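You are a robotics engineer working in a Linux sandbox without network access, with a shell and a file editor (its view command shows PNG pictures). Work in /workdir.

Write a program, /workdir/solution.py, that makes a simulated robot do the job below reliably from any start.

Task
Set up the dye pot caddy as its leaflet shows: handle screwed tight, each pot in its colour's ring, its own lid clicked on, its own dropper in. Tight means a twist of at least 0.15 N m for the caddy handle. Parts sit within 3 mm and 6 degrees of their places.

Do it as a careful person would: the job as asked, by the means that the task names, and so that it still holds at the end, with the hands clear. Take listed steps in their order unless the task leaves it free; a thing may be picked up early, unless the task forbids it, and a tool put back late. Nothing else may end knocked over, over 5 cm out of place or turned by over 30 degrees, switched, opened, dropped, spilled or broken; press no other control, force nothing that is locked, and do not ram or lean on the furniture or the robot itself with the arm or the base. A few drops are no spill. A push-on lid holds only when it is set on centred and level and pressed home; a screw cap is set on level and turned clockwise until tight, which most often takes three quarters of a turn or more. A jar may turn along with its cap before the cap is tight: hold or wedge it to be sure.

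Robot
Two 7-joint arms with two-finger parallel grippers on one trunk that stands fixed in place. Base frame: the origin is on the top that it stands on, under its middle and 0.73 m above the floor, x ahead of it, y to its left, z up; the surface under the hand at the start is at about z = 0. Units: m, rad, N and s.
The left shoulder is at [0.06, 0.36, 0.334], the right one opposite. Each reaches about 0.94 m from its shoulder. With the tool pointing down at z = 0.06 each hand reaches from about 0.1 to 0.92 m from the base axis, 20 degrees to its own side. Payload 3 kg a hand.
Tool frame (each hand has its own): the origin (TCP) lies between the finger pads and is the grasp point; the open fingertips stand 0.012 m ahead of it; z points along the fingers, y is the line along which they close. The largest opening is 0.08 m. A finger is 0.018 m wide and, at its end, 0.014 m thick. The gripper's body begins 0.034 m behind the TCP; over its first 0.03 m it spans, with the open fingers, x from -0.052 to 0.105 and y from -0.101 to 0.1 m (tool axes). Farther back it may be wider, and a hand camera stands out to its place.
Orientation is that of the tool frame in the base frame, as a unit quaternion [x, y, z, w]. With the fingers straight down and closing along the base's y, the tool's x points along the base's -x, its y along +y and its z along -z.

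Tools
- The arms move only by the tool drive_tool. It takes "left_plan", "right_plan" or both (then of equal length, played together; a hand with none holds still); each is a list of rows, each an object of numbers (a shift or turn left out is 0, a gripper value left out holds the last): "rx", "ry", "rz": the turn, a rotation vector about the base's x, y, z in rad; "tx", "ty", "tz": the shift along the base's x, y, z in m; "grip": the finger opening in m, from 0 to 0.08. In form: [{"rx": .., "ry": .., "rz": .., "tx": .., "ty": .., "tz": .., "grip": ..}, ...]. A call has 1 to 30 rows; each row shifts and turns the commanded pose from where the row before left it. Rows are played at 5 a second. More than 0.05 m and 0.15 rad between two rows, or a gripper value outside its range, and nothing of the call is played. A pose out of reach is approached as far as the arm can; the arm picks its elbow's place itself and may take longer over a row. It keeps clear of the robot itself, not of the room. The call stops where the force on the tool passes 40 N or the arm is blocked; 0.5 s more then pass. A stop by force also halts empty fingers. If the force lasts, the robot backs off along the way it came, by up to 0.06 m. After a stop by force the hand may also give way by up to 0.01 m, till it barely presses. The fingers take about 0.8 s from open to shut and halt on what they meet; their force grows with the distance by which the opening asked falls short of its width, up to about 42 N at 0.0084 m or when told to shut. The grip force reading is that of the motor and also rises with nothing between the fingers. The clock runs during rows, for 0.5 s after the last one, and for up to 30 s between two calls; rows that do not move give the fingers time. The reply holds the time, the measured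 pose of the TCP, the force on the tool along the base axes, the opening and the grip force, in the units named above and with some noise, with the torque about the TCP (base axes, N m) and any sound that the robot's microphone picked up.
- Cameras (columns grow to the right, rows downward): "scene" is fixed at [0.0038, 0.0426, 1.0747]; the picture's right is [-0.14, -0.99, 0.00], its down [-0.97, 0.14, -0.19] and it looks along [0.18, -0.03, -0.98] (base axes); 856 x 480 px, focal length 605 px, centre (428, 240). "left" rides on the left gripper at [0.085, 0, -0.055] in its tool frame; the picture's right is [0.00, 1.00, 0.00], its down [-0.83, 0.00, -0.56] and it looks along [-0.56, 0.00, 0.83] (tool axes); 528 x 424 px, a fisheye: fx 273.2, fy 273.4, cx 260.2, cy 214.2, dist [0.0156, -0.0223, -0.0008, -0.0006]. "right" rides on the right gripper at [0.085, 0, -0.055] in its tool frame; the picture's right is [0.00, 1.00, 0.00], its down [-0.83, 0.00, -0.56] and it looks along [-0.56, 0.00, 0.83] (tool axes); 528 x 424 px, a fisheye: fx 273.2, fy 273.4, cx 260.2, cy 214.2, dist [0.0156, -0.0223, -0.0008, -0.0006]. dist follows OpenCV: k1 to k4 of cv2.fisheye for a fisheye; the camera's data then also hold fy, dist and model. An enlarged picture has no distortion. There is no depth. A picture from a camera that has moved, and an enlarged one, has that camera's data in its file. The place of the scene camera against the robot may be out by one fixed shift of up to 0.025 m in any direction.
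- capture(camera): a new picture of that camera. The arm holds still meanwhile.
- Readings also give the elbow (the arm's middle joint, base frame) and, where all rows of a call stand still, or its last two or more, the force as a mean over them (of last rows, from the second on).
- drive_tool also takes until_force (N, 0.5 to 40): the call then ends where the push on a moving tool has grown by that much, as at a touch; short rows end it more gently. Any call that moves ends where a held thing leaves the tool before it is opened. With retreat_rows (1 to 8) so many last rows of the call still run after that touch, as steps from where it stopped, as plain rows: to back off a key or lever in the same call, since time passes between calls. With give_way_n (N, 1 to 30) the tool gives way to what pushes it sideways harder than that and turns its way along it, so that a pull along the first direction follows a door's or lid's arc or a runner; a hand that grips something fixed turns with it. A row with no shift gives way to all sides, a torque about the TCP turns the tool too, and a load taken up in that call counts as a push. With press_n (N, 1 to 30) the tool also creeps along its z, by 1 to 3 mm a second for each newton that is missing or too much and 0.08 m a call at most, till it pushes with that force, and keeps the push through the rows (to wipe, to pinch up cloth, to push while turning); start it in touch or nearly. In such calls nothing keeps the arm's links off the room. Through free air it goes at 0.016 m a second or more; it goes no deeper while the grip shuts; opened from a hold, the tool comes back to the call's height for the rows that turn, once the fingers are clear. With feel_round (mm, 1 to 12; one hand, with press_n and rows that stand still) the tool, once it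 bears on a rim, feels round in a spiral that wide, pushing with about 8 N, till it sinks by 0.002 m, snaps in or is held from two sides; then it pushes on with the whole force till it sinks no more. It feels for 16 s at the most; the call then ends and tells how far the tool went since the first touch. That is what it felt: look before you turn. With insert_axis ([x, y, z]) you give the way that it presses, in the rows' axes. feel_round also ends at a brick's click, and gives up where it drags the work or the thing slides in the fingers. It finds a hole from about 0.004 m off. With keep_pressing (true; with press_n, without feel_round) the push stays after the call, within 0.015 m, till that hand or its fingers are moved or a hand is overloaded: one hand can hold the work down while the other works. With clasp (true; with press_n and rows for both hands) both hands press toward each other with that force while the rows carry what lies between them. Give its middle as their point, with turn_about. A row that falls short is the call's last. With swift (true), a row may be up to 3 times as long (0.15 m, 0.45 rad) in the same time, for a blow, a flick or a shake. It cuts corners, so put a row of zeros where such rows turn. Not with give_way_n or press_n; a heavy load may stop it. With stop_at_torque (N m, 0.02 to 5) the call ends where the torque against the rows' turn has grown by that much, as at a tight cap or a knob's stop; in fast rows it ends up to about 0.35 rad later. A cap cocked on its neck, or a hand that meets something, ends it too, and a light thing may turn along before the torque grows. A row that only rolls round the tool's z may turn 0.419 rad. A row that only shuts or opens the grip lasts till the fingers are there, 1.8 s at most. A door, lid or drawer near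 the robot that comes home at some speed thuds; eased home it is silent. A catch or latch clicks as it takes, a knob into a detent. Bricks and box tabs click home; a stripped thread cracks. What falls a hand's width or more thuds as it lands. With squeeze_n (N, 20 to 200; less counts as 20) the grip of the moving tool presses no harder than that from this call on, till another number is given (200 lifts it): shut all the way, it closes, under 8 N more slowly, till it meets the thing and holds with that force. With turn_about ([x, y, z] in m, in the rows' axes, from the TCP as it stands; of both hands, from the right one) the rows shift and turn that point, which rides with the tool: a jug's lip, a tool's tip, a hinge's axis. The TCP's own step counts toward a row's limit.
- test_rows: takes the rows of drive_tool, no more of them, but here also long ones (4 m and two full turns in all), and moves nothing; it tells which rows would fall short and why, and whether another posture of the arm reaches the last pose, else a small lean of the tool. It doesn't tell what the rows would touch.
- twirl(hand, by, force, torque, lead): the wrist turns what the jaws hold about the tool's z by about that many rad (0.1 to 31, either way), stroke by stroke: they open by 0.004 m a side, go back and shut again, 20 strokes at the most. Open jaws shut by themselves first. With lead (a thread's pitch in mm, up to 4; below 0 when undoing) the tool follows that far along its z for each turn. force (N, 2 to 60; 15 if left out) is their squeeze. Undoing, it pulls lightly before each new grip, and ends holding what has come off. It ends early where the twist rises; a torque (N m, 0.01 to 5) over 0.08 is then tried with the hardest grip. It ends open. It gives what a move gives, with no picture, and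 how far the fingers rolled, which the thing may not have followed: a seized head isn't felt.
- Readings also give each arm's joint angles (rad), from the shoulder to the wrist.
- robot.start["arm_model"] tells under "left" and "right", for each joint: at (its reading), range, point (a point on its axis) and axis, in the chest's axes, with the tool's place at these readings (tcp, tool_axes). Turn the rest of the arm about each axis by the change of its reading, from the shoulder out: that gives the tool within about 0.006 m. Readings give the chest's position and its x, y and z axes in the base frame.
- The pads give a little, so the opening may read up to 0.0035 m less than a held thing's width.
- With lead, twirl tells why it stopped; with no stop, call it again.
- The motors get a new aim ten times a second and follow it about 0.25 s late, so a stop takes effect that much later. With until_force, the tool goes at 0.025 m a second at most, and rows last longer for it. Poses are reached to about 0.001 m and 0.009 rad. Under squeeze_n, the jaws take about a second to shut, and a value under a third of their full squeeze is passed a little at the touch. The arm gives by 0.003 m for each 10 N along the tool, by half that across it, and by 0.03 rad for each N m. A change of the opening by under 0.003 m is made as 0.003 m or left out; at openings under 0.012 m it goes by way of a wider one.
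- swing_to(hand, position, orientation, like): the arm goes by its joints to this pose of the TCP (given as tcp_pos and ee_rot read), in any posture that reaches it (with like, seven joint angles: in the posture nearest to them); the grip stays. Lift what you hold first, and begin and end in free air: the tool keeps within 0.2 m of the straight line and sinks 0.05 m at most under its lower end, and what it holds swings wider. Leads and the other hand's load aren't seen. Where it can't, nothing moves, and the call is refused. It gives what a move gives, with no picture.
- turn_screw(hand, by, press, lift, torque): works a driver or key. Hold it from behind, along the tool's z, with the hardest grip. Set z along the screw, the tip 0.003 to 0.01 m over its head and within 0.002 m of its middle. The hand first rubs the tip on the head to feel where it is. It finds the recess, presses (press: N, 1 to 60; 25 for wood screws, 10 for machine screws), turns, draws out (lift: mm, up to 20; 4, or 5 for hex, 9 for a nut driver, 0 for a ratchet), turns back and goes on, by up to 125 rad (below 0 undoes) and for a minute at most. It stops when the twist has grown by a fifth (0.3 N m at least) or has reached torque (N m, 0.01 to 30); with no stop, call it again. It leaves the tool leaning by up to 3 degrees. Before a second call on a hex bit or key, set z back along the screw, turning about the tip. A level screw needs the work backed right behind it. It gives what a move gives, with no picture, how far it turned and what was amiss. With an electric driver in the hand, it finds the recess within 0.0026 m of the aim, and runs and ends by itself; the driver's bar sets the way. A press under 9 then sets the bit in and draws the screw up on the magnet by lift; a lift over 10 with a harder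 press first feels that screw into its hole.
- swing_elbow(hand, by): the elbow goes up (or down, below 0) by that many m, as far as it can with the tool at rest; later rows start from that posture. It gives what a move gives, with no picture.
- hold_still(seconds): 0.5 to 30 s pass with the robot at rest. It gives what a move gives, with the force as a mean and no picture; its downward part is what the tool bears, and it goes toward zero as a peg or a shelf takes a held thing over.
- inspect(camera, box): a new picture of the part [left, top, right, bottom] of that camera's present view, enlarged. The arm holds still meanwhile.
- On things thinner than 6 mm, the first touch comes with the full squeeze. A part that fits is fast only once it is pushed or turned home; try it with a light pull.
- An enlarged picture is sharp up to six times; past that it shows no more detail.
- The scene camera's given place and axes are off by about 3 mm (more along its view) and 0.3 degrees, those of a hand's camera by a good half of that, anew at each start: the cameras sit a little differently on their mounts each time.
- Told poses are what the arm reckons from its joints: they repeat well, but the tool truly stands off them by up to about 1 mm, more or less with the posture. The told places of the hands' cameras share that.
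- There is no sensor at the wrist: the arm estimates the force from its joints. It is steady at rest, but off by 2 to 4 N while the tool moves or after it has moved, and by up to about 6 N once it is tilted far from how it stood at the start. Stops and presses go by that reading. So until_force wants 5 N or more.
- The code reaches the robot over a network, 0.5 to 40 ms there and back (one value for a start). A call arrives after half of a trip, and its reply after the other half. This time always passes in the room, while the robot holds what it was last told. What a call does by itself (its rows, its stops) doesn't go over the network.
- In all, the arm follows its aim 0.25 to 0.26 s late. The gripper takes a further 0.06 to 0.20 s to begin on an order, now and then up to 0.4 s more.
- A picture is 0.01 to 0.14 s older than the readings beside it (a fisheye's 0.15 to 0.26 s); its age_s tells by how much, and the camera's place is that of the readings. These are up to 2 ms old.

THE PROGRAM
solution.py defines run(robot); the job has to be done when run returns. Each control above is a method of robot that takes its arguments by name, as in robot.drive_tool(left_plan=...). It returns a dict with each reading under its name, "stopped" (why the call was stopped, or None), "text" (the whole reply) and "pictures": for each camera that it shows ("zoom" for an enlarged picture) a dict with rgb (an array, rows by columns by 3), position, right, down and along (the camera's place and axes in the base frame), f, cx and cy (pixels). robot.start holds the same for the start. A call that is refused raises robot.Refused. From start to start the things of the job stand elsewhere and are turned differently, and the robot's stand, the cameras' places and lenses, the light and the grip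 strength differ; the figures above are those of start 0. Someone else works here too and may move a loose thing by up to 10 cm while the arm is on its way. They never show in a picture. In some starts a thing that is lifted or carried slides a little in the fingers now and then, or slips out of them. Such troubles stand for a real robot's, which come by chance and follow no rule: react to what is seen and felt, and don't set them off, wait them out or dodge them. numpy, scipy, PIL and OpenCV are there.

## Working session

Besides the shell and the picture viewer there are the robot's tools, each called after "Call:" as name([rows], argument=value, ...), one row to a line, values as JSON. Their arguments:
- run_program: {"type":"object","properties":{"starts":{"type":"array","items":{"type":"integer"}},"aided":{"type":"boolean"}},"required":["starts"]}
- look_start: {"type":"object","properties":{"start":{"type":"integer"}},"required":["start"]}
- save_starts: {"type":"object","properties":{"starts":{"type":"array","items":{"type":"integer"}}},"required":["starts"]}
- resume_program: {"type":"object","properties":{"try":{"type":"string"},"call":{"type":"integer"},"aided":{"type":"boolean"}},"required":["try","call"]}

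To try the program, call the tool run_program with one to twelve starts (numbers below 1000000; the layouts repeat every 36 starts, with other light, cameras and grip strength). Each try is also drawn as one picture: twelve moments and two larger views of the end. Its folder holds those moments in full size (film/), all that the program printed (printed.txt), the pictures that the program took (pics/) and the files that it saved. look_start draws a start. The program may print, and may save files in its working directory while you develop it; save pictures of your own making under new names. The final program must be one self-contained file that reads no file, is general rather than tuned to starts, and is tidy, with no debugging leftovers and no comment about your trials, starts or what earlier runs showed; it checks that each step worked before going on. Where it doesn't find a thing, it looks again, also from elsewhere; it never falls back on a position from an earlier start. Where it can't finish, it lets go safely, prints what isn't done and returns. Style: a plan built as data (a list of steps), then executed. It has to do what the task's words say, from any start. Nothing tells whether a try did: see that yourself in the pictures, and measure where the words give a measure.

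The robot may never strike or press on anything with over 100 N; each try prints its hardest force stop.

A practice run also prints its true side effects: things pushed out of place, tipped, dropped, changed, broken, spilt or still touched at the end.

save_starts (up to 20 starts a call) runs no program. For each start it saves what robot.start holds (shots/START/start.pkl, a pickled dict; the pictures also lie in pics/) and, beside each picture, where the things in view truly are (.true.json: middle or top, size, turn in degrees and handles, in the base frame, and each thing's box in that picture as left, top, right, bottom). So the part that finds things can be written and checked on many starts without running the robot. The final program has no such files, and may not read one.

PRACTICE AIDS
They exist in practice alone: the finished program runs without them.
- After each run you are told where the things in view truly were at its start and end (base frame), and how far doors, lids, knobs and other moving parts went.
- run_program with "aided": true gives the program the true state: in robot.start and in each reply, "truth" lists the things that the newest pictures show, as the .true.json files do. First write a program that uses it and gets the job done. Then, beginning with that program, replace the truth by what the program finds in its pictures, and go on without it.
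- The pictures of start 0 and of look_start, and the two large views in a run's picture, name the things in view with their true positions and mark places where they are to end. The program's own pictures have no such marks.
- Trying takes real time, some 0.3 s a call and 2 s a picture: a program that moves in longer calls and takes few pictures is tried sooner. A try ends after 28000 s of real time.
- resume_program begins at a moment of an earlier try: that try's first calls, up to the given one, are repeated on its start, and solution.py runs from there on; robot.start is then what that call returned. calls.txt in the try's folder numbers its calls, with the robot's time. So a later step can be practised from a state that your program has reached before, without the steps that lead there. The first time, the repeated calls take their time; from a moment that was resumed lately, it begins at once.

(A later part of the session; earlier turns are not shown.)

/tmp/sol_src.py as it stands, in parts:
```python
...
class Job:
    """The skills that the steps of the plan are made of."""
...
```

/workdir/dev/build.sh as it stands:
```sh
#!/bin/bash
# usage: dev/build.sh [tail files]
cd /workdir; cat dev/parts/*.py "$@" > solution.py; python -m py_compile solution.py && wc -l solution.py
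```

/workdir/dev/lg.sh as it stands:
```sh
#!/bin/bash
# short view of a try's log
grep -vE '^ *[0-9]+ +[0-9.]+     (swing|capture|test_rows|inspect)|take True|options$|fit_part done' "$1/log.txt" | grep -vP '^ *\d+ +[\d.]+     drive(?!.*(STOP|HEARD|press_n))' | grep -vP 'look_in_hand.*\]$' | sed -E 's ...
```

View /workdir/runs/023_start1/film.png

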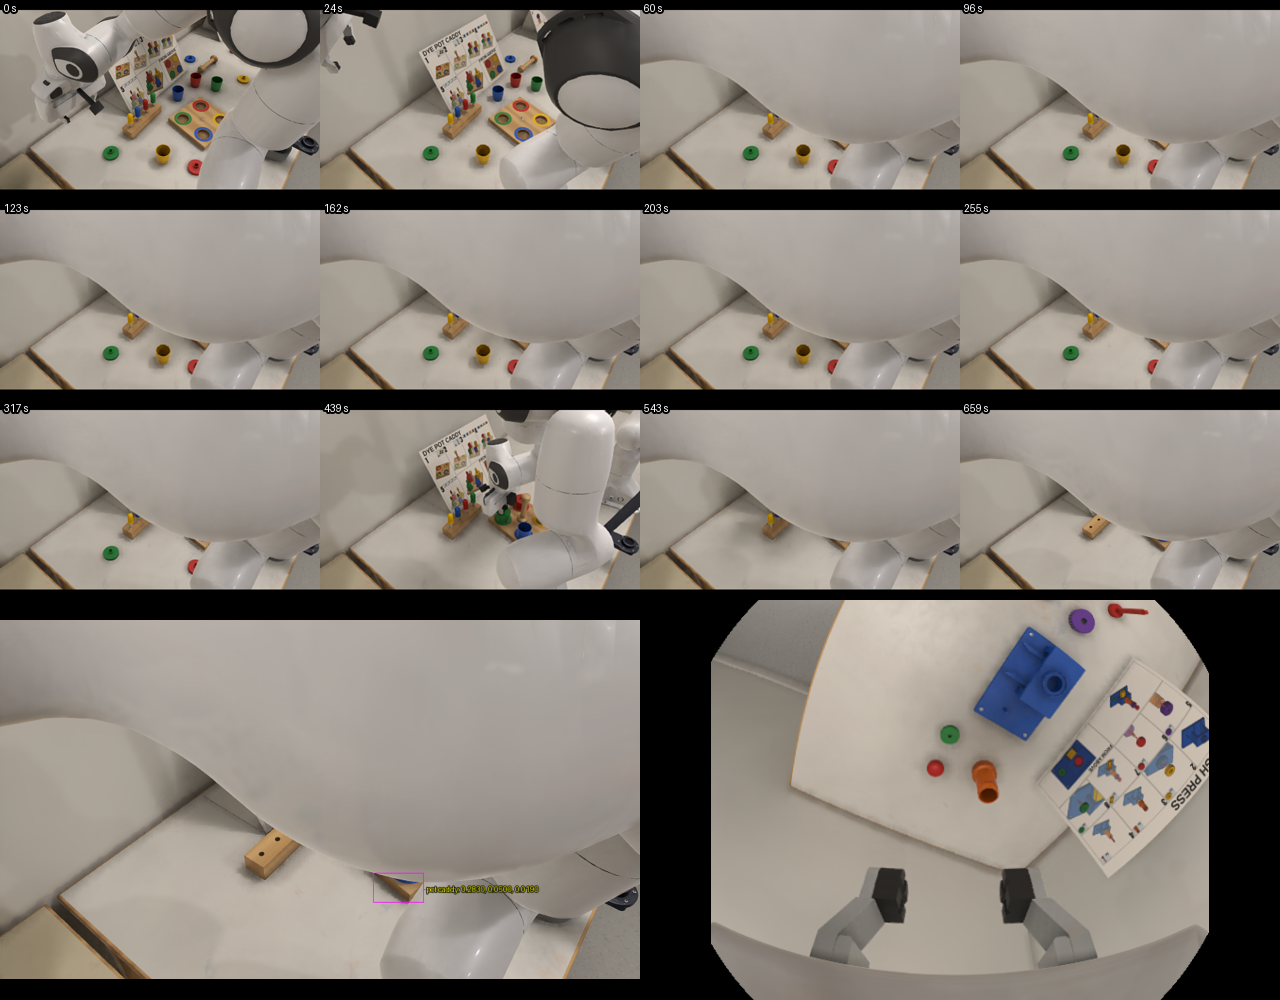

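```bash
cd /workdir; cat /tmp/fa.txt /tmp/fb.txt; dev/lg.sh runs/023_start1 200 | head -150
```

```text
0 r+35,r+10 r+10 l-10 l-10 l-10 r-20 r-10,l-10 l-10 r-20 r-10 l+10 r+0 r+20 | swings 77 short 0 way 78 worst 3.2 t 46
2 r+35,r+10 r+10 r-10 l-10 l+10 r-10 r+20 r-10 l-10 l+0 l+10 l+10 l-0 | swings 69 short 0 way 55 worst 1.4 t 40
4 r+35,l+0 l+10 r-0 l+10 l-10 r+0,NONE,NONE,NONE,l-10 l-0 l-10 ? l-0 l+0 l-0 l-10 | swings 69 short 0 way 53 worst 2.6 t 89
6 r+35R-15,l-0 l-10 l-10 r-10 r+10 r-10 r-10 r+10 r+10 r+0 l+0 l-0 l-10 | swings 61 short 0 way 49 worst 1.5 t 38
8 r+35,r-0 r-20 r-10 r+10 r-10 r+10 r+0 r+20 r-10 r-10 l-0 l-0 l+0 | swings 59 short 0 way 47 worst 1.9 t 40
10 r+0R-30,NONE,NONE,NONE,r-25R15,r-0 r-10 l-10 r-10 l+10 r-10 l+50,l-10 r-0 l+20 l+10 l+10 l+50 l+20 | swings 87 short 0 way 79 worst 5.8 t 59
12 [handle [ 0.11 -0.18]: ['pot:r+10', 'lid:l-0', 'NONE', 'NONE'] the handle cannot be taken so that it fits its place] r+10 r+10 r-10 r-10 r+10 r-10 r+20 r-10 r+0 r-10 r-0 r-10 | swings 59 short 0 way 39 worst 1.3 t 54
14 r+25R15,r+35R15,l+0 l-10 r-10 r+10 l+10 r-10 l-10 r+10 l-10 l-0 l-0 l-0 l-0 | swings 79 short 0 way 65 worst 1.7 t 46
16 r+0R15,r-25R-15,r-0 r-10 l-10 l-10 l-10 l-10 l-10 l-10 l-10 l+10 l-0 l-0 l-10 | swings 66 short 0 way 54 worst 3.6 t 45
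18 r+12,l+35R15,r-0 l-10 l-10 l+10 r-10 r-10 l-10 l-10 l-20 l+0 l+0 l+0 l-10 | swings 78 short 0 way 62 worst 2.5 t 45
20 r+35R-15,r-0 r+10 l+10 r-10 l-10 l-10 l-10 l+10 l-10 l+0 l+0 l-0 l-0 | swings 67 short 0 way 54 worst 2.0 t 34
22 r-25R15,l-0 l-10 r+10 r+10 r-10 l-20 r-10 r-10 l-10 l-0 l-0 l+10 l-10 | swings 75 short 0 way 58 worst 1.4 t 44
24 l+35R15,l-0 r-10 l+10 l+0 l+10 l-10 l+20 l+0 l-10 l+0 l+0 l-0 l+0 | swings 68 short 0 way 51 worst 2.5 t 38
26 l+12,l-25,r+0 l+10 l-10 l-10 l-10 r-10 r-20 r-10 l-10 l+10 l+10 r+0 r-0 | swings 85 short 0 way 67 worst 2.6 t 38
28 r+25R15,r-25R15,r-0 r-10 r+10 r+10 l+10 r-10 l-10 l-10 l+10 l+0 l+0 l-0 l-0 | swings 71 short 0 way 47 worst 2.2 t 44
30 r+45,r-0 l-10 r-20 r-10 r-10 r-10 r-10 l-20 l+10 l+0 l+0 l+0 l+0 | swings 67 short 0 way 53 worst 3.0 t 37
32 l+25,NONE,l-0 r-10 r+10 r+10 r-10 l+20 l-10 l-10 r-10 l+0 l+0 l+0 l-10 | swings 69 short 0 way 55 worst 1.7 t 39
34 [handle [ 0.23 -0.3 ]: ['lid:l-0'] the handle cannot be taken so that it fits its place] l+10 r-10 r+10 r+20 r-10 r-10 r-10 l-10 l-0 l+0 l+0 l+0 | swings 67 short 0 way 50 worst 2.4 t 56
1 r-25,r+0 r+10 r-10 r+10 r+10 l-10 r-10 l-10 r-10 r-0 r-0 r+0 r-0 | swings 70 short 0 way 52 worst 1.5 t 41
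3 r+0R15,r-25R15,l-0 r+10 r+10 l+10 r+50,l-10 l+0 l-10 l-30,l+0 l-10 l+0 l-0 l+0 l-10 | swings 75 short 0 way 63 worst 4.4 t 57
5 r+35R-15,l-0 l+10 r+10 r+10 l-30 r-30,r-10 r-10 r-10 r-10 r+0 r-10 r-0 r-10 | swings 73 short 0 way 60 worst 3.1 t 75
7 r+45,r+0 r+10 r+10 r-10 l-20 [red lid [ 0.21 -0.39]: ['lid:l+0'] the red lid cannot be taken so that it fits its place] l+20 r-10 r+10 r-0 r-10 r-10 l-10 | swings 62 short 0 way 48 worst 2.7 t 55
9 r+35,r-0 r-10 r-10 r-10 r+10 l-10 l+20 l-10 r-10 l-0 l+0 l+0 l-0 | swings 67 short 0 way 51 worst 2.1 t 38
11 r-25,r-0 l-10 r+10 l-20 l+10 l-10 r-10 [green lid [ 0.21 -0.44]: [] the green lid cannot be taken so that it fits its place] l-10 l+0 l+0 l+0 l-0 | swings 72 short 0 way 59 worst 4.7 t 41
13 r+35R-15,r-0 l-10 l-10 r+10 l-10 l-10 l-10 r-10 r-10 r+0 l+10 l-0 l+20 | swings 75 short 0 way 57 worst 2.1 t 39
15 r+35,r-0 r+10 r-20 l-0,r+10 r+10 l-10 l-10 l+10,r-10 r+20 r-10 r+0 r+0 l+20 | swings 85 short 0 way 66 worst 2.8 t 74
17 l+25,l+0 l-10 r+10 r-10 r+10 r-10 r-10 l-10 r+10 r-10 r-0 r-0 r-0 | swings 71 short 0 way 59 worst 3.9 t 42
19 l+25,l+0 l+10 l+10 r+10 l-20 l-20 [yellow lid [ 0.18 -0.42]: ['lid:l-0'] the yellow lid cannot be taken so that it fits its place] r-0 l-10 l+0 l-0 l+0 l+0 | swings 77 short 0 way 60 worst 3.1 t 55
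21 r+25,r+0 l-10 r-10 r-20 r+10 l+10 l+10 r-10 r-10 l+10 l+0 l-10 l+20 | swings 76 short 0 way 64 worst 2.9 t 37
23 l-25,l-0 r-10 l+10 r-10 r+10 r-10 r-10 r-10 r-10 l+0 l+0 l-0 l+0 | swings 72 short 0 way 56 worst 1.9 t 41
25 r+45,r+10 r+10 l-10 l+10 l-10 l-10 r-10 l-10 l-10 l-0 l+0 l+0 l-10 | swings 66 short 0 way 56 worst 1.4 t 34
27 r+35,l-10 l+10 r-10 r+10 l+10 l-10 l-10 r-10 l+10 l-0 l-0 l+0 l+0 | swings 71 short 0 way 53 worst 1.7 t 42
29 l-25R-15,NONE,NONE,NONE,r-0 l-10 r-20 r-10 r+10 [red lid [ 0.22 -0.33]: [] the red lid cannot be taken so that it fits its place] r+50,r-10 l+0 r+0 r-0 r+0 r+0 r-10 | swings 79 short 0 way 63 worst 4.9 t 48
31 r-25,r-0 l-20 l+10 l+10 ? r-20 r+20 r-10 l-10 l+0 l+0 l+0 l-0 | swings 69 short 0 way 54 worst 2.9 t 34
33 r+12R-15,r-25R15,r-0 r+10 r-10 r+10 r-10 l-10 l-10 r-20 r-10 l-0 l-0 l-0 l-0 | swings 69 short 0 way 54 worst 2.0 t 41
35 r+35,r+0 r-10 r-0 r-10 r+10 l-10 l-10 r-10 l-30,r+0 r-10 l+0 l-0 l-0 | swings 75 short 7 way 69 worst 3.8 t 45
 31 37.3 survey wH:[ 0.463 -0.306]L rP:[ 0.435 -0.142] yP:[0.302 0.287] gP:[ 0.343 -0.178] bP:[ 0.447 -0.012] rL:[0.19 0.243] yL:[ 0.266 -0.321] gL:[0.469 0.385] bL:[ 0.572 -0.311] rD:[0.479 0.171] yD
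 31 37.3 fit_part ========== handle
 35 58.1 take_stance right yaw -95 tilt -25 roll 0 cost 1.49 q [ 1.61 0.56 -1.25 2.63 0.26 0.54 1.77] 
 36 58.1 look_at handle moved 1.6 ERR [-1. -1. 0.5] tilt 92 score 0.82 0.42
 39 62.8 look_at handle moved 1.3 ERR [-1.3 0.3 0.6] tilt 92 score 0.84 0.50
 43 67.2 look_in_hand by [ 0.1 -0.2 0.5] swing 0.3 lean 92.4 ERR [-0.1 -0. 0.9] tilt 92 score 0.90
 43 67.2 put_down [ 0.42 -0.291 0. ]
 46 71.9 take_stance right yaw -37 tilt 67 roll 0 cost 0.26 q [-0.22 0.46 0.05 1.95 0.44 1.83 0.34] 
 49 72.9 look_in_hand by [ 0.7 -0.1 1. ] swing 0.2 lean 0.3 ERR [-0.8 -0.3 0.2] tilt 1 score 0.78
 52 78.3 drive r [-0.0005 -0.0003 -0.0169 -0.0014 0.0025 0. ] {'until_force': 7} -> p [ 0.4207 -0.2911 0.0495] F [ 1. -0. 2.] gap 0.0219 STOP5 force on the tool changed by as much as was asked; the co
 58 86.7 take_stance right yaw 52 tilt 0 roll 0 cost 0.26 q [ 0.17 -0.32 0.03 2.81 0.01 0.66 -0.74] 
 61 87.7 look_at handle moved 0.7 ERR [0.1 0.7 0.3] tilt 0 score 0.93
 64 92.5 look_at handle moved 0.4 ERR [-0.1 0.4 0.3] tilt 0 score 0.81
 67 96.1 look_in_hand by [0. 0.4 0.5] swing 0.1 lean 0.2 ERR [-0.1 0.8 0.1] tilt 0 score 0.78
 70 99.8 take_stance right yaw -250 tilt 0 roll -0 cost 0.06 q [ 0.75 0.04 0.39 2.38 -0.03 0.72 -0.75] 
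 73 100.8 look_in_hand by [-0.7 -0.1 -0.2] swing 0.4 lean 0.4 ERR [-0.7 1. -0.1] tilt 0 score 0.52 0.52 0.46 0.47 0.32 0.40 0.28 0.32
 74 100.8 look_at_caddy [0.2825 0.0501 0.001 ] 169.9 ERR [-0.5 1.1 1. ] tilt 0 yaw 170.0 score 0.89
 78 108.2 drive r [ 0. 0.0003 -0.025 0.0023 -0.0008 0. ] {'until_force': 7} -> p [0.2834 0.0493 0.1471] F [2. 0. 3.] gap 0.0348 STOP7 force on the tool changed by as much as was asked; the commanded p
 78 108.2 seat True height -0.9 mm, off [0.5 0.4] 
 80 111.2 tighten ==========
 82 112.5 take_stance right yaw -255 tilt 0 roll 0 cost 0.06 q [ 0.84 -0.09 0.24 2.47 0.03 0.76 -0.78] 
 83 112.5 look_at_caddy [0.2823 0.05 0.0012] 170.0 ERR [-0.7 1. 1.2] tilt 0 yaw 170.0 score 0.88
 89 123.3 drive r [0 0 0 0 0 0] {'press_n': 12} -> p [0.283 0.0499 0.1443] F [-0. -7. 12.] gap 0.0347 
 90 128.6 drive r [ 0. 0. 0. 0. 0. -4.5] {'press_n': 12, 'stop_at_torque': 0.3} -> p [0.2828 0.0499 0.1433] F [ 2. -8. 12.] gap 0.0347 tq [-0.11, 0.05, 0.05]
 96 139.1 drive r [0 0 0 0 0 0] {'press_n': 12} -> p [0.2829 0.0502 0.1453] F [-2. -4. 11.] gap 0.0348 
 97 145.3 drive r [ 0. 0. 0. 0. 0. -4.5] {'press_n': 12, 'stop_at_torque': 0.3} -> p [0.2826 0.05 0.144 ] F [-1. -4. 11.] gap 0.0348 tq [0.02, 0.09, 0.03]
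 103 155.2 drive r [0 0 0 0 0 0] {'press_n': 12} -> p [0.2824 0.0497 0.145 ] F [-2. -4. 13.] gap 0.0347 
 104 161.7 drive r [ 0. 0. 0. 0. 0. -4.5] {'press_n': 12, 'stop_at_torque': 0.3} -> p [0.2829 0.05 0.1437] F [-0. -1. 10.] gap 0.0348 tq [-0.25, 0.09, 0.04]
 112 174.8 drive r [0 0 0 0 0 0] {'press_n': 12} -> p [0.2825 0.0499 0.1445] F [ 0. -6. 14.] gap 0.0347 
 113 178.7 drive r [ 0. 0. 0. 0. 0. -3.9986] {'press_n': 12, 'stop_at_torque': 0.3} -> p [0.2828 0.0504 0.1434] F [ 2. -4. 10.] gap 0.0348 tq [-0.17, -0.02, 0.08]
 119 188.4 drive r [0 0 0 0 0 0] {'press_n': 12} -> p [0.2824 0.0498 0.1444] F [-1. -3. 12.] gap 0.0347 
 120 192.4 drive r [ 0. 0. 0. 0. 0. -2.8] {'press_n': 12, 'stop_at_torque': 0.3} -> p [0.2825 0.0503 0.1437] F [-0. -1. 2.] gap 0.0347 STOP15 torque grew by the amount asked; the commanded pose is now
 124 197.8 drive r [0 0 0 0 0 0] {'press_n': 12} -> p [0.2822 0.0504 0.1455] F [-2. -4. 12.] gap 0.0347 
 125 200.1 drive r [ 0. 0. 0. 0. 0. -1.] {'press_n': 12, 'stop_at_torque': 0.3} -> p [0.2824 0.0501 0.143 ] F [0. 1. 2.] gap 0.0348 STOP6 torque grew by the amount asked; the commanded pose is now the
 128 202.9 look_at_caddy [0.2811 0.0505 0.0014] 170.2 ERR [-1.9 0.5 1.4] tilt 0 yaw 170.0 score 0.89
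 128 202.9 tighten turned 18.9 
 128 202.9 fit_part ========== red pot
 131 208.9 take_stance right yaw -218 tilt -10 roll 0 cost 0.87 q [ 0.25 0.09 0.25 2.57 0.25 0.57 -2.21] 
 134 209.9 look_at red pot moved 0.7 ERR [-0.2 0.1 1. ] tilt 0 score 0.89
 137 215.4 look_at red pot moved 0.9 ERR [ 0.4 -0.4 1.2] tilt 0 score 0.87
 140 219.0 look_in_hand by [-0.2 0. -0.3] swing 0.1 lean 0.1 ERR [ 0.7 -0.9 1.2] tilt 0 score 0.83
 142 220.4 take_stance right yaw -205 tilt -10 roll -0 cost 0.34 q [ 0.46 -0.09 0.42 2.55 0.3 0.74 -2.06] 
 145 221.4 look_in_hand by [ 0.2 -0.2 -0.5] swing 0.0 lean 0.1 ERR [ 1.5 -1.1 1.3] tilt 0 score 0.83
 146 221.4 look_at_caddy [0.2812 0.0504 0.0016] 170.2 ERR [-1.8 0.4 1.6] tilt 0 yaw 170.0 score 0.96
 148 225.8 drive r [-0. -0.0002 -0.0307 -0.0013 0.0001 -0. ] {'until_force': 7} -> p [ 0.3277 -0.0132 0.0554] F [1. 1. 2.] gap 0.0508 STOP9 force on the tool changed by as much as was asked; the comma
 148 225.8 seat True height 0.3 mm, off [2. 0.1] 
 151 228.8 is_home False ERR [-1. -0.1 1.6] tilt 0 score 0.38
 151 228.8 fit_part ========== yellow pot
 154 235.7 take_stance right yaw -240 tilt -10 roll 0 cost 1.11 q [ 0.97 0.63 0.23 1.77 0.01 0.65 -0.95] 
 157 236.7 look_at yellow pot moved 0.9 ERR [-0.4 0.5 1.1] tilt 0 score 0.85
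 160 241.6 look_at yellow pot moved 0.7 ERR [-0.1 -0.2 1.3] tilt 0 score 0.86
 163 245.2 look_in_hand by [ 0.9 0.2 -0.3] swing -0.2 lean 0.2 ERR [ 0.4 -0.9 1.9] tilt 0 score 0.88
 166 249.0 take_stance right yaw 72 tilt -10 roll -0 cost 0.59 q [ 1.06 -0.26 0.12 2.83 0.11 0.4 -0.18] 
 169 250.1 look_in_hand by [ 1.2 0.4 -0.6] swing -0.3 lean 0.2 ERR [-1.1 -1.6 1.4] tilt 0 score 0.84
 170 250.1 look_at_caddy [0.2816 0.0504 0.0018] 170.2 ERR [-0.4 0.4 1.8] tilt 0 yaw 170.0 score 0.96
 173 255.0 drive r [-0.0003 -0. -0.0316 -0.0077 -0. 0. ] {'until_force': 7} -> p [0.2197 0.0075 0.0665] F [0. 0. 1.] gap 0.0502 STOP5 force on the tool changed by as much as was asked; the commanded p
 174 256.7 drive r [0 0 0 0 0 0] {'press_n': 7} -> p [0.2199 0.0077 0.0665] F [-2. -2. 6.] gap 0.0502 
 174 256.7 seat False height 12.0 mm, off [ 0.4 -0.2] 
 177 259.9 take_stance right yaw 72 tilt -10 roll -0 cost 0.61 q [ 1.12 -0.26 0.05 2.82 0.07 0.39 -0.16] 
 180 260.9 look_in_hand by [ 0.2 0. -0.1] swing -0.0 lean 0.1 ERR [-1.8 -2. 1.3] tilt 0 score 0.84
 181 260.9 look_at_caddy [0.2819 0.0502 0.0021] 170.2 ERR [-0.1 0.2 2.1] tilt 0 yaw 170.0 score 0.96
 183 264.5 drive r [ 0.0006 -0.0005 -0.0311 0.0015 -0.0016 -0. ] {'until_force': 7} -> p [0.2201 0.0074 0.0663] F [ 1. -0. 2.] gap 0.0502 STOP5 force on the tool changed by as much as was asked; the c
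 184 266.2 drive r [0 0 0 0 0 0] {'press_n': 7} -> p [0.2198 0.0073 0.0661] F [-1. -3. 5.] gap 0.0502 
 185 271.2 drive r [0 0 0 0 0 0] {'press_n': 7, 'feel_round': 4} -> p [0.2204 0.0063 0.0544] F [1. 0. 4.] gap 0.0502 STOP: stopped in row 6 (right hand): it sank and bears again, or is held from two s
 185 271.2 seat True height -0.4 mm, off [ 0.6 -1.5] 
 188 274.2 is_home False ERR [-1.6 -0.6 2.1] tilt 0 score 0.38
 188 274.2 fit_part ========== green pot
 190 279.8 take_stance right yaw 38 tilt 10 roll 0 cost 1.04 q [ 0.47 -0.07 0.11 2.77 -0.01 0.62 -0.07] 
 193 280.8 look_at green pot moved 1.3 ERR [ 0.4 -0.2 -0. ] tilt 0 score 0.82
 196 285.6 look_at green pot moved 0.7 ERR [0.2 0.2 0.4] tilt 0 score 0.84
 199 289.1 look_in_hand by [ 0.9 0.3 -0.3] swing -0.0 lean 0.1 ERR [-0.4 -0.7 0.3] tilt 0 score 0.73 0.71 0.68 0.85 0.51 0.47 0.17 0.54
 201 291.2 take_stance right yaw 80 tilt 10 roll -0 cost 0.49 q [ 0.87 0.26 0.18 2.07 -0.13 0.98 -0.28] 
 204 292.2 look_in_hand by [ 0.2 0.3 -0.3] swing 0.3 lean 0.3 ERR [-0.6 -0.1 0.9] tilt 0 score 0.79
 205 292.2 look_at_caddy [0.2821 0.0505 0.0021] 170.2 ERR [-0.9 0.5 2.1] tilt 0 yaw 170.0 score 0.97
 208 297.8 drive r [ 0.0002 0.0007 -0.0313 -0.0006 0.0012 0. ] {'until_force': 7} -> p [0.3465 0.097 0.054 ] F [ 0. -0. 3.] gap 0.0507 STOP9 force on the tool changed by as much as was asked; the comm
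 208 297.8 seat True height -1.0 mm, off [0.1 0.4] 
 211 300.8 is_home False ERR [-0.4 -0.6 2.1] tilt 0 score 0.33
 211 300.8 fit_part ========== blue pot
 214 308.1 take_stance right yaw 45 tilt 10 roll 0 cost 0.98 q [ 0.68 0.35 0.06 2.14 -0.04 0.82 -0.02] 
 217 309.1 look_at blue pot moved 1.7 ERR [-1.3 -0.1 2. ] tilt 0 score 0.91
 220 313.9 look_at blue pot moved 0.1 ERR [-1.3 0. 1.9] tilt 0 score 0.84
 223 317.5 look_in_hand by [1. 0.4 0.1] swing -0.2 lean 0.3 ERR [-1.5 -1.2 1.3] tilt 1 score 0.88
 226 320.8 take_stance right yaw 80 tilt 10 roll -0 cost 0.51 q [ 1.01 0.19 0.23 2.17 -0.09 0.95 -0.11] 
 229 321.8 look_in_hand by [-0.7 0.3 -0.1] swing 0.2 lean 0.2 ERR [-0.7 -0.8 1.4] tilt 0 score 0.92
 230 321.8 look_at_caddy [0.2821 0.0508 0.0022] 170.2 ERR [-0.9 0.8 2.2] tilt 0 yaw 170.0 score 0.96
 233 327.6 drive r [ 0.0001 0.0003 -0.0314 0.0014 -0.0015 -0. ] {'until_force': 7} -> p [0.2377 0.1145 0.0683] F [ 1. -0. 3.] gap 0.0502 STOP6 force on the tool changed by as much as was asked; the co
 234 329.3 drive r [0 0 0 0 0 0] {'press_n': 7} -> p [0.2377 0.1146 0.0682] F [ 0. -2. 8.] gap 0.0502 
 234 329.3 seat False height 11.5 mm, off [-0.4 -0.3] 
 237 332.3 take_stance right yaw 80 tilt 10 roll -0 cost 0.52 q [ 1.01 0.19 0.22 2.17 -0.09 0.96 -0.11] 
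 240 333.3 look_in_hand by [-0. -0.3 0.2] swing -0.1 lean 0.0 ERR [-0.7 -1.1 1.6] tilt 0 score 0.89
 241 333.3 look_at_caddy [0.2823 0.0507 0.0024] 170.2 ERR [-0.7 0.7 2.4] tilt 0 yaw 170.0 score 0.96
 244 338.3 drive r [ 0. 0.0001 -0.031 -0. 0.0004 -0. ] {'until_force': 7} -> p [0.2379 0.1143 0.0681] F [2. 0. 4.] gap 0.05 STOP6 force on the tool changed by as much as was asked; the commanded pose 
 245 340.0 drive r [0 0 0 0 0 0] {'press_n': 7} -> p [0.2379 0.1143 0.0681] F [ 1. -1. 6.] gap 0.05 
 246 345.1 drive r [0 0 0 0 0 0] {'press_n': 7, 'feel_round': 4} -> p [0.2391 0.1127 0.0561] F [1. 1. 3.] gap 0.05 STOP: stopped in row 6 (right hand): it sank and bears again, or is held from two sid
 246 345.1 seat True height -1.0 mm, off [ 0.9 -1.9] 
 249 347.9 is_home False ERR [-1.6 1.2 2.4] tilt 0 score 0.32
 249 347.9 fit_part ========== red lid
 253 353.4 take_stance right yaw -195 tilt -10 roll 0 cost 0.79 q [ 0.96 0.56 0.35 1.96 -0.02 0.65 -1.6 ] 
 256 354.4 look_at red lid moved 1.8 ERR [-1.7 0.9 0.2] tilt 0 score 0.95
 259 359.3 look_at red lid moved 0.8 ERR [-1.1 0.5 0.6] tilt 0 score 0.95
 262 362.4 look_in_hand by [ 0.1 -0. -0.3] swing 0.1 lean 0.3 ERR [-0.9 -0. 1. ] tilt 0 score 0.95
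 265 365.6 take_stance right yaw -197 tilt -10 roll 0 cost 0.15 q [ 0.51 -0.07 0.37 2.53 0.27 0.76 -2.16] 
 268 366.7 look_in_hand by [ 0.4 0. -0.1] swing 0.0 lean 0.3 ERR [-0.5 0.1 0.9] tilt 0 score 0.93
 269 366.7 look_at_caddy [0.2816 0.0502 0.0024] 170.2 ERR [-1.4 0.2 2.4] tilt 0 yaw 170.0 score 0.94
 271 370.7 drive r [ 0.0004 -0.0001 -0.0242 0.0054 0.0029 0. ] {'until_force': 7} -> p [ 0.3259 -0.012 0.084 ] F [0. 0. 2.] gap 0.0167 STOP7 force on the tool changed by as much as was asked; the comm
 272 372.4 drive r [0 0 0 0 0 0] {'press_n': 18} -> p [ 0.3264 -0.0118 0.0824] F [-2. -2. 18.] gap 0.0167 HEARD snap 
 272 372.4 seat True height -1.8 mm, off [1. 0.4] 
 276 376.8 is_home True ERR [-1.5 -1.4 2.4] tilt 0 score 0.65
 276 376.8 fit_part ========== yellow lid
 282 391.2 take_stance left yaw -112 tilt -10 roll 0 cost 1.35 q [ 1.04 0.71 0.23 1.7 -0.05 0.62 -0.71] 
 285 392.3 look_at yellow lid moved 1.0 ERR [-0.1 -0.4 0.4] tilt 0 score 0.89
 288 397.0 look_at yellow lid moved 0.6 ERR [ 0.2 -0.1 0.9] tilt 0 score 0.95
 291 400.1 look_in_hand by [ 0.1 -0.2 0.2] swing 0.1 lean 0.1 ERR [-0.3 -0.2 0.5] tilt 0 score 0.94
 293 403.7 take_stance left yaw -2 tilt -10 roll 0 cost 0.42 q [ 1.03 -0.27 0.17 2.79 -0.22 0.56 1.33] 
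 296 404.7 look_in_hand by [ 0.1 0.3 -0.2] swing -0.0 lean 0.4 ERR [-0.2 0.1 0.6] tilt 0 score 0.93
 297 404.7 look_at_caddy [0.2822 0.0502 0.0026] 170.2 ERR [-0.8 0.2 2.6] tilt 0 yaw 170.0 score 0.92
 299 408.7 drive l [ 0.0001 0. -0.0244 0.0019 0.0017 0. ] {'until_force': 7} -> p [0.2203 0.0053 0.0841] F [ 0. 0. -1.] gap 0.0167 STOP7 force on the tool changed by as much as was asked; the commande
 299 408.7 seat True height -0.7 mm, off [ 0. -0.2] 
 302 412.3 is_home True ERR [-1.3 0.3 2.6] tilt 0 score 0.66
 302 412.3 fit_part ========== green lid
 305 417.5 take_stance left yaw 45 tilt -10 roll 0 cost 0.83 q [ 0.34 0.08 -0.43 2.76 -0.42 0.19 1.11] 
 308 418.5 look_at green lid moved 0.7 ERR [-0.5 0.3 0.3] tilt 0 score 0.95
 311 424.2 look_at green lid moved 0.2 ERR [-0.6 0.4 0.5] tilt 0 score 0.96
 314 427.3 look_in_hand by [0.4 0.4 0.1] swing 0.2 lean 0.5 ERR [-0.2 0.1 0.5] tilt 0 score 0.90
 317 433.9 take_stance left yaw -182 tilt -10 roll 0 cost 0.16 q [ 0.52 -0.18 0.2 2.64 0.19 0.82 -2.61] 
 320 434.9 look_in_hand by [ 0. -0.1 -0.1] swing -0.2 lean 0.4 ERR [-0. -0.5 0.9] tilt 1 score 0.91
 321 434.9 look_at_caddy [0.2833 0.0502 0.0025] 170.2 ERR [0.3 0.2 2.5] tilt 0 yaw 170.0 score 0.90
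 323 439.0 drive l [ 0.0002 0.0003 -0.0242 -0.002 0.0006 -0. ] {'until_force': 7} -> p [0.3466 0.0959 0.0849] F [-1. -1. 2.] gap 0.0167 STOP7 force on the tool changed by as much as was asked; the com
 324 440.7 drive l [0 0 0 0 0 0] {'press_n': 18} -> p [0.3474 0.0952 0.0826] F [-4. -1. 18.] gap 0.0167 HEARD snap 
 324 440.7 seat True height -3.1 mm, off [ 0.9 -1.3] 
 328 445.5 is_home True ERR [-0.2 -0.9 2.5] tilt 0 score 0.66
 328 445.5 fit_part ========== blue lid
 333 455.4 take_stance right yaw 38 tilt -10 roll 0 cost 1.11 q [-0.08 0.28 0.17 2.44 0.18 0.28 -0.74] 
 336 456.4 look_at blue lid moved 1.8 ERR [-0.9 -0. 0.5] tilt 0 score 0.94
 339 461.1 look_at TROUBLE the blue lid is not where it was score 0.31
 339 461.1 recover !!!!!!
 368 492.1 survey wH:H rP:H yP:H gP:H bP:H rL:H yL:H gL:H bL:[ 0.515 -0.274] rD:[0.479 0.171] yD:[0.474 0.264] gD:[0.48 0.123] bD:[0.477 0.222] caddy [0.2831 0.0499] 170.2 cpu 6.0
 368 492.1 fit_part ========== blue lid
 374 509.9 take_stance right yaw 15 tilt -10 roll 0 cost 1.13 q [ 0.17 0.18 0.02 2.63 0.05 0.16 -0.12] 
 375 509.9 look_at blue lid moved 1.1 ERR [-0.6 -0.4 0.9] tilt 0 score 0.94
 378 514.8 look_at blue lid moved 0.9 ERR [-1.5 -0.5 1. ] tilt 0 score 0.94
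 381 517.8 look_in_hand by [-0.4 0.2 0.4] swing 0.1 lean 0.4 ERR [-1. 0.4 0.5] tilt 0 score 0.93
 385 524.7 take_stance right yaw -92 tilt -10 roll -0 cost 0.30 q [ 0.93 0.15 0.3 2.24 -0.12 0.92 -3.37] 
 388 525.7 look_in_hand by [-0.2 -0.7 -0.3] swing -0.0 lean 0.2 ERR [-0.8 0.2 0.5] tilt 0 score 0.95
 389 525.7 look_at_caddy [0.2818 0.0494 0.0001] 170.2 ERR [-1.2 -0.6 0.1] tilt 0 yaw 170.0 score 0.90
 391 529.5 drive r [-0.0003 0.0004 -0.0236 -0.0043 -0.0006 -0. ] {'until_force': 7} -> p [0.2382 0.1123 0.0843] F [1. 1. 2.] gap 0.0167 STOP6 force on the tool changed by as much as was asked; the com
 391 529.5 seat True height 1.4 mm, off [0.2 0.7] 
 394 532.4 is_home True ERR [-1. 0. 0.1] tilt 0 score 0.64
 394 532.4 fit_part ========== red dropper
 396 537.4 take_stance right yaw -240 tilt 10 roll 0 cost 0.86 q [ 0.9 0.6 0.05 1.61 -0.22 1.01 -1.03] 
```

```bash
cd /workdir && for s in 1 5 8 13; do echo "== $s"; grep -E 'seat |is_home|TROUBLE|REFUSED|NONE|SHORT|thud|tighten turned|END' runs/023_start$s/log.txt | sed -E 's/ +/ /g; s/height //; s/tilt 0 //' | awk '{printf "%s |", $0} /is_home|TROUBLE|tighten|END/{print ""}' | cut -c1-260; done
```

```text
== 1
 78 108.2 seat True -0.9 mm, off [0.5 0.4]  | 128 202.9 tighten turned 18.9  |
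 148 225.8 seat True 0.3 mm, off [2. 0.1]  | 151 228.8 is_home False ERR [-1. -0.1 1.6] score 0.38 |
 174 256.7 seat False 12.0 mm, off [ 0.4 -0.2]  | 185 271.2 seat True -0.4 mm, off [ 0.6 -1.5]  | 188 274.2 is_home False ERR [-1.6 -0.6 2.1] score 0.38 |
 208 297.8 seat True -1.0 mm, off [0.1 0.4]  | 211 300.8 is_home False ERR [-0.4 -0.6 2.1] score 0.33 |
 234 329.3 seat False 11.5 mm, off [-0.4 -0.3]  | 246 345.1 seat True -1.0 mm, off [ 0.9 -1.9]  | 249 347.9 is_home False ERR [-1.6 1.2 2.4] score 0.32 |
 272 372.4 seat True -1.8 mm, off [1. 0.4]  | 276 376.8 is_home True ERR [-1.5 -1.4 2.4] score 0.65 |
 299 408.7 seat True -0.7 mm, off [ 0. -0.2]  | 302 412.3 is_home True ERR [-1.3 0.3 2.6] score 0.66 |
 324 440.7 seat True -3.1 mm, off [ 0.9 -1.3]  | 328 445.5 is_home True ERR [-0.2 -0.9 2.5] score 0.66 |
 339 461.1 look_at TROUBLE the blue lid is not where it was score 0.31 |
 391 529.5 seat True 1.4 mm, off [0.2 0.7]  | 394 532.4 is_home True ERR [-1. 0. 0.1] score 0.64 |
 410 554.7 travel TROUBLE the arm does not take the posture asked for |
 422 566.8 seat True 1.6 mm, off [ 0.3 -0.5]  | 425 569.7 is_home False ERR [-1.6 -0.5 0.1] score 0.35 |
 447 596.0 seat True 1.5 mm, off [-0. -0.2]  | 450 599.0 is_home True ERR [-1.2 0.2 0.1] score 0.42 |
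 472 624.0 seat True 1.9 mm, off [-0.4 0.4]  | 475 627.1 is_home False ERR [-1.2 -1.5 0.2] score 0.39 |
 496 651.8 seat True 1.3 mm, off [0. 0.4]  | 499 654.6 is_home True ERR [-1.4 0. 0.2] score 0.42 |
 501 659.2 END cpu 64 |
== 5
 44 68.9 REFUSED swing_to was refused: it found no way there; nothing moved | 45 71.0 REFUSED swing_to was refused: it found no way there; nothing moved | 82 124.3 seat True -1.0 mm, off [-0.9 0. ]  | 130 218.4 tighten turned 18.8  |
 152 244.0 seat True -0.5 mm, off [-0. 0.7]  | 155 247.1 is_home False ERR [2.2 1.1 1.1] score 0.39 |
 186 290.5 seat False 15.9 mm, off [1. 0.5]  | 196 300.4 seat True 0.2 mm, off [-0.6 0.1]  | 199 303.4 is_home False ERR [-0.8 0.1 1.3] score 0.35 |
 203 308.6 check_surroundings TROUBLE something has been moved |
 253 371.6 seat True 1.4 mm, off [-0.4 0.7]  | 256 374.7 is_home False ERR [ 1.1 1.2 -0.2] score 0.37 |
 278 400.1 seat False 17.1 mm, off [ 0.4 -0.1]  | 286 407.8 seat True 1.2 mm, off [-0. 1.2]  | 289 411.3 is_home False ERR [0.3 1.1 0.2] score 0.38 |
 317 449.7 seat True -1.0 mm, off [2.3 1.8]  | 321 454.2 is_home True ERR [-0.6 0.4 0.3] score 0.65 |
 342 477.0 seat True 0.1 mm, off [0.1 0.1]  | 345 479.9 is_home True ERR [0.7 0.1 0.4] score 0.61 |
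 348 485.2 test_rows r SHORT row 5 (row 5: the arm would meet the robot's body; short by 0.004 m and 0.0 rad; no clear posture reaches the last pose from here; it does with the tool turned by [0.14, -0.175, -0.14] rad about the base axes) | 360 498.6 REFUSED s
 415 572.1 seat True 0.4 mm, off [0.9 0.1]  | 418 575.2 is_home True ERR [1.7 1.1 0.5] score 0.64 |
 441 601.6 seat True 0.7 mm, off [0.4 0.3]  | 444 604.5 is_home True ERR [ 0.3 -1. 0.6] score 0.40 |
 466 632.5 seat True -0.1 mm, off [ 0.5 -0.2]  | 469 635.3 is_home False ERR [ 1.5 -0.7 0.6] score 0.20 |
 493 663.4 seat True 0.2 mm, off [0.9 0.8]  | 496 666.3 is_home True ERR [-0.4 0.8 0.5] score 0.41 |
 518 694.9 seat True 0.4 mm, off [0.5 0.7]  | 521 698.0 is_home False ERR [ 1.4 -1. 0.5] score 0.39 |
 523 702.1 END cpu 71 |
== 8
 74 103.7 seat True -1.3 mm, off [-0.7 0.6]  | 123 191.4 tighten turned 18.0  |
 144 215.8 seat True 0.0 mm, off [0.4 0.5]  | 147 218.8 is_home False ERR [2.9 1.1 1.4] score 0.35 |
 169 242.1 seat True -0.3 mm, off [ 0.5 -0.4]  | 172 245.1 is_home False ERR [ 4.1 -0.8 1.6] score 0.34 |
 196 275.9 seat False 11.2 mm, off [0.1 0.4]  | 206 285.4 seat True 0.1 mm, off [ 0.4 -0.5]  | 209 288.4 is_home False ERR [ 1.4 -2.4 2. ] score 0.33 |
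 229 312.1 seat True -0.8 mm, off [ 0.3 -0.8]  | 232 315.1 is_home False ERR [-0.1 -1.5 1.9] score 0.39 |
 255 343.0 seat True -2.7 mm, off [1.1 1.4]  | 259 347.3 is_home True ERR [3.5 1.1 2.2] score 0.62 |
 280 370.8 seat True -2.8 mm, off [1.4 0.8]  | 284 375.3 is_home True ERR [ 0.6 -2.4 2.3] score 0.66 |
 307 402.9 seat True -1.9 mm, off [-0.3 0.4]  | 311 407.5 is_home True ERR [2.5 0.1 2.3] score 0.60 |
 332 434.2 seat True -0.9 mm, off [-0.7 0.9]  | 335 437.2 is_home True ERR [ 1. -0.7 2.2] score 0.65 |
 359 466.3 seat True -1.4 mm, off [0.7 0.1]  | 362 469.1 is_home True ERR [2.8 1.1 2.2] score 0.46 |
 386 502.2 seat True -0.0 mm, off [ 1.1 -0.3]  | 389 505.2 is_home False ERR [-0.1 1.1 2.1] score 0.39 |
 414 539.4 seat True -0.5 mm, off [0. 1.2]  | 417 542.4 is_home True ERR [ 2.4 -1. 2.1] score 0.42 |
 439 570.2 seat True -1.2 mm, off [1.2 0.3]  | 442 573.0 is_home False ERR [-0.4 -0.7 1.9] score 0.36 |
 444 578.3 END cpu 58 |
== 13
 74 102.0 seat True -1.4 mm, off [-0.4 -0.4]  | 128 204.8 tighten turned 18.0  |
 151 236.1 seat True -0.0 mm, off [ 0.1 -0.7]  | 154 239.0 is_home False ERR [ 0.6 -0. 1.6] score 0.37 |
 177 268.7 seat True 0.1 mm, off [-0.1 -1.1]  | 180 271.5 is_home False ERR [ 0.9 -0.2 1.8] score 0.35 |
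 202 298.2 seat True -1.1 mm, off [-0.9 0.5]  | 205 301.1 is_home False ERR [1.9 0.5 1.9] score 0.32 |
 233 335.7 seat True 3.2 mm, off [-0.8 -0.3]  | 236 338.5 is_home False ERR [-1.6 -0.5 1.9] score 0.39 |
 263 376.5 seat True -1.9 mm, off [0.8 0.4]  | 267 381.3 is_home True ERR [0.1 0.8 1.9] score 0.66 |
 292 414.9 seat True -2.0 mm, off [ 1.3 -1.1]  | 296 420.0 is_home True ERR [1.5 0.2 2. ] score 0.67 |
 322 453.9 seat True -1.3 mm, off [0.8 1. ]  | 326 458.7 is_home True ERR [-0.5 0. 1.9] score 0.66 |
 348 486.1 seat True -1.8 mm, off [1. 1.3]  | 352 490.9 is_home True ERR [0.2 0.5 1.8] score 0.65 |
 375 518.7 seat True 0.2 mm, off [-0.1 -0. ]  | 378 521.5 is_home True ERR [-0.4 -0.5 2.1] score 0.43 |
 404 554.9 seat True -0.2 mm, off [ 0.9 -0.2]  | 407 558.0 is_home False ERR [-0.4 1.1 2. ] score 0.36 |
 434 594.8 seat True -0.5 mm, off [0.5 0.3]  | 437 597.6 is_home True ERR [-0.2 -0.6 2.1] score 0.41 |
 461 628.6 seat True -0.8 mm, off [0.5 0.4]  | 464 631.7 is_home False ERR [ 0. -0. 2.2] score 0.35 |
 466 636.2 END cpu 59 |
```

```bash
cd /workdir && dev/lg.sh runs/023_start1 220 | sed -n 150,190p
```

```text
 396 537.4 take_stance right yaw -240 tilt 10 roll 0 cost 0.86 q [ 0.9 0.6 0.05 1.61 -0.22 1.01 -1.03] 
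 399 538.4 look_at red dropper moved 1.5 ERR [0.3 1.1 1. ] tilt 2 score 0.90
 402 543.1 look_at red dropper moved 0.4 ERR [0.1 0.7 1.1] tilt 2 score 0.94
 405 546.4 look_in_hand by [0.6 0.3 0.2] swing 1.1 lean 1.7 ERR [-0.3 0.1 0.9] tilt 2 score 0.94
 410 554.7 travel TROUBLE the arm does not take the posture asked for
 412 555.9 take_stance right yaw -10 tilt 11 roll -1 cost 0.20 q [ 1.24 -0.06 -0.37 2.51 0.2 0.81 0.89] 
 415 557.0 look_in_hand by [ 0.7 -0.3 0.1] swing -0.1 lean 0.2 ERR [-0.4 0. 1.2] tilt 0 score 0.85
 416 557.0 look_at_caddy [0.2826 0.0501 0.0001] 170.2 ERR [-0.4 0.1 0.1] tilt 0 yaw 170.0 score 0.89
 418 558.4 look_in_hand by [ 0.3 -0.3 -0.1] swing 0.1 lean 0.1 ERR [-0.9 -0.2 1.1] tilt 0 score 0.86
 422 566.8 drive r [-0.0002 0.0001 -0.0745 -0.002 0.0023 -0. ] {'until_force': 7} -> p [ 0.3311 -0.013 0.1055] F [0. 1. 3.] gap 0.0204 STOP20 force on the tool changed by as much as was asked; the commanded pose now lies
 422 566.8 seat True height 1.6 mm, off [ 0.3 -0.5] 
 425 569.7 is_home False ERR [-1.6 -0.5 0.1] tilt 0 score 0.35
 425 569.7 fit_part ========== yellow dropper
 427 573.7 take_stance right yaw 82 tilt 0 roll 0 cost 0.82 q [ 0.95 0.81 0.06 1.27 -0.05 1.06 -0.43] 
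 430 574.7 look_at yellow dropper moved 3.7 ERR [-0.7 1. 0.7] tilt 0 score 0.96
 433 579.4 look_at yellow dropper moved 0.8 ERR [-0.7 0.3 1.2] tilt 0 score 0.80
 436 582.9 look_in_hand by [-0. 0.2 -0.3] swing -0.6 lean 0.6 ERR [-0.1 -0.3 0.9] tilt 0 score 0.70 0.70 0.69 0.70 0.56 0.55 0.36 0.58
 439 587.8 take_stance right yaw -182 tilt -1 roll 0 cost 0.62 q [ 0.92 -0.22 0.25 2.71 0.1 0.65 -2.02] 
 442 588.8 look_in_hand by [ 0. -0.4 -0.3] swing 0.8 lean 0.9 ERR [0.2 0.1 1.5] tilt 1 score 0.82
 443 588.8 look_at_caddy [0.2814 0.05 0.0001] 170.2 ERR [-1.6 0. 0.1] tilt 0 yaw 170.0 score 0.95
 445 590.3 look_in_hand by [-0.3 -0. 0.3] swing -0.0 lean 0.2 ERR [-0.1 0.5 1.6] tilt 0 score 0.85
 447 596.0 drive r [-0.0003 0.0003 -0.0748 0.0013 0.0034 -0. ] {'until_force': 7} -> p [0.2178 0.0044 0.1049] F [ 0. -0. 2.] gap 0.0204 STOP19 force on the tool changed by as much as was asked; the commanded pose now lie
 447 596.0 seat True height 1.5 mm, off [-0. -0.2] 
 450 599.0 is_home True ERR [-1.2 0.2 0.1] tilt 0 score 0.42
 450 599.0 fit_part ========== green dropper
 453 603.7 take_stance right yaw -218 tilt 0 roll 0 cost 0.60 q [ 0.74 0.47 0.12 1.86 -0.08 0.82 -1.58] 
 456 604.8 look_at green dropper moved 1.3 ERR [-0.7 0.6 0.5] tilt 2 score 0.96
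 459 609.7 look_at green dropper moved 0.7 ERR [-0.2 0.5 1. ] tilt 2 score 0.97
 462 613.2 look_in_hand by [ 0.7 0.5 -0.7] swing 1.6 lean 1.7 ERR [-1. 0.1 1.3] tilt 2 score 0.89
 464 615.9 take_stance right yaw 73 tilt 2 roll -0 cost 0.54 q [ 0.82 0.17 0.19 2.23 -0.07 0.77 -0.21] 
 467 616.9 look_in_hand by [0.7 0.1 0. ] swing 0.1 lean 0.3 ERR [-1.2 0.1 1. ] tilt 0 score 0.79
 468 616.9 look_at_caddy [0.2822 0.0507 0.0002] 170.2 ERR [-0.8 0.7 0.2] tilt 0 yaw 170.0 score 0.92
 470 618.3 look_in_hand by [ 0.1 0.1 -0.3] swing -0.0 lean 0.3 ERR [-1.1 -0.4 1.9] tilt 0 score 0.86
 472 624.0 drive r [ 0.0001 -0. -0.0748 0.0027 0.0022 -0. ] {'until_force': 7} -> p [0.3471 0.099 0.1047] F [ 0. -0. 3.] gap 0.0206 STOP19 force on the tool changed by as much as was asked; the commanded pose now lies on
 472 624.0 seat True height 1.9 mm, off [-0.4 0.4] 
 475 627.1 is_home False ERR [-1.2 -1.5 0.2] tilt 0 score 0.39
 475 627.1 fit_part ========== blue dropper
 477 631.8 take_stance right yaw -255 tilt 0 roll 0 cost 0.95 q [ 0.84 0.69 0.13 1.48 -0.1 0.97 -0.83] 
 480 632.9 look_at blue dropper moved 1.1 ERR [-0.6 1.3 0.8] tilt 2 score 0.94
 483 637.6 look_at blue dropper moved 1.0 ERR [-0.2 0.4 1.2] tilt 2 score 0.96
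 486 641.1 look_in_hand by [ 0.2 0.6 -0.5] swing -1.1 lean 1.4 ERR [-0.1 -0.5 1.1] tilt 2 score 0.90
```

```bash
cd /workdir && cat > dev/tail_survey.py <<'EOF'
_plan_for = plan_for
def plan_for(job): return _plan_for(job)[:1]
def _finish(self): pass
Job.finish = _finish
EOF
dev/build.sh dev/tail.py dev/tail_survey.py
```

```text
1773 solution.py
```

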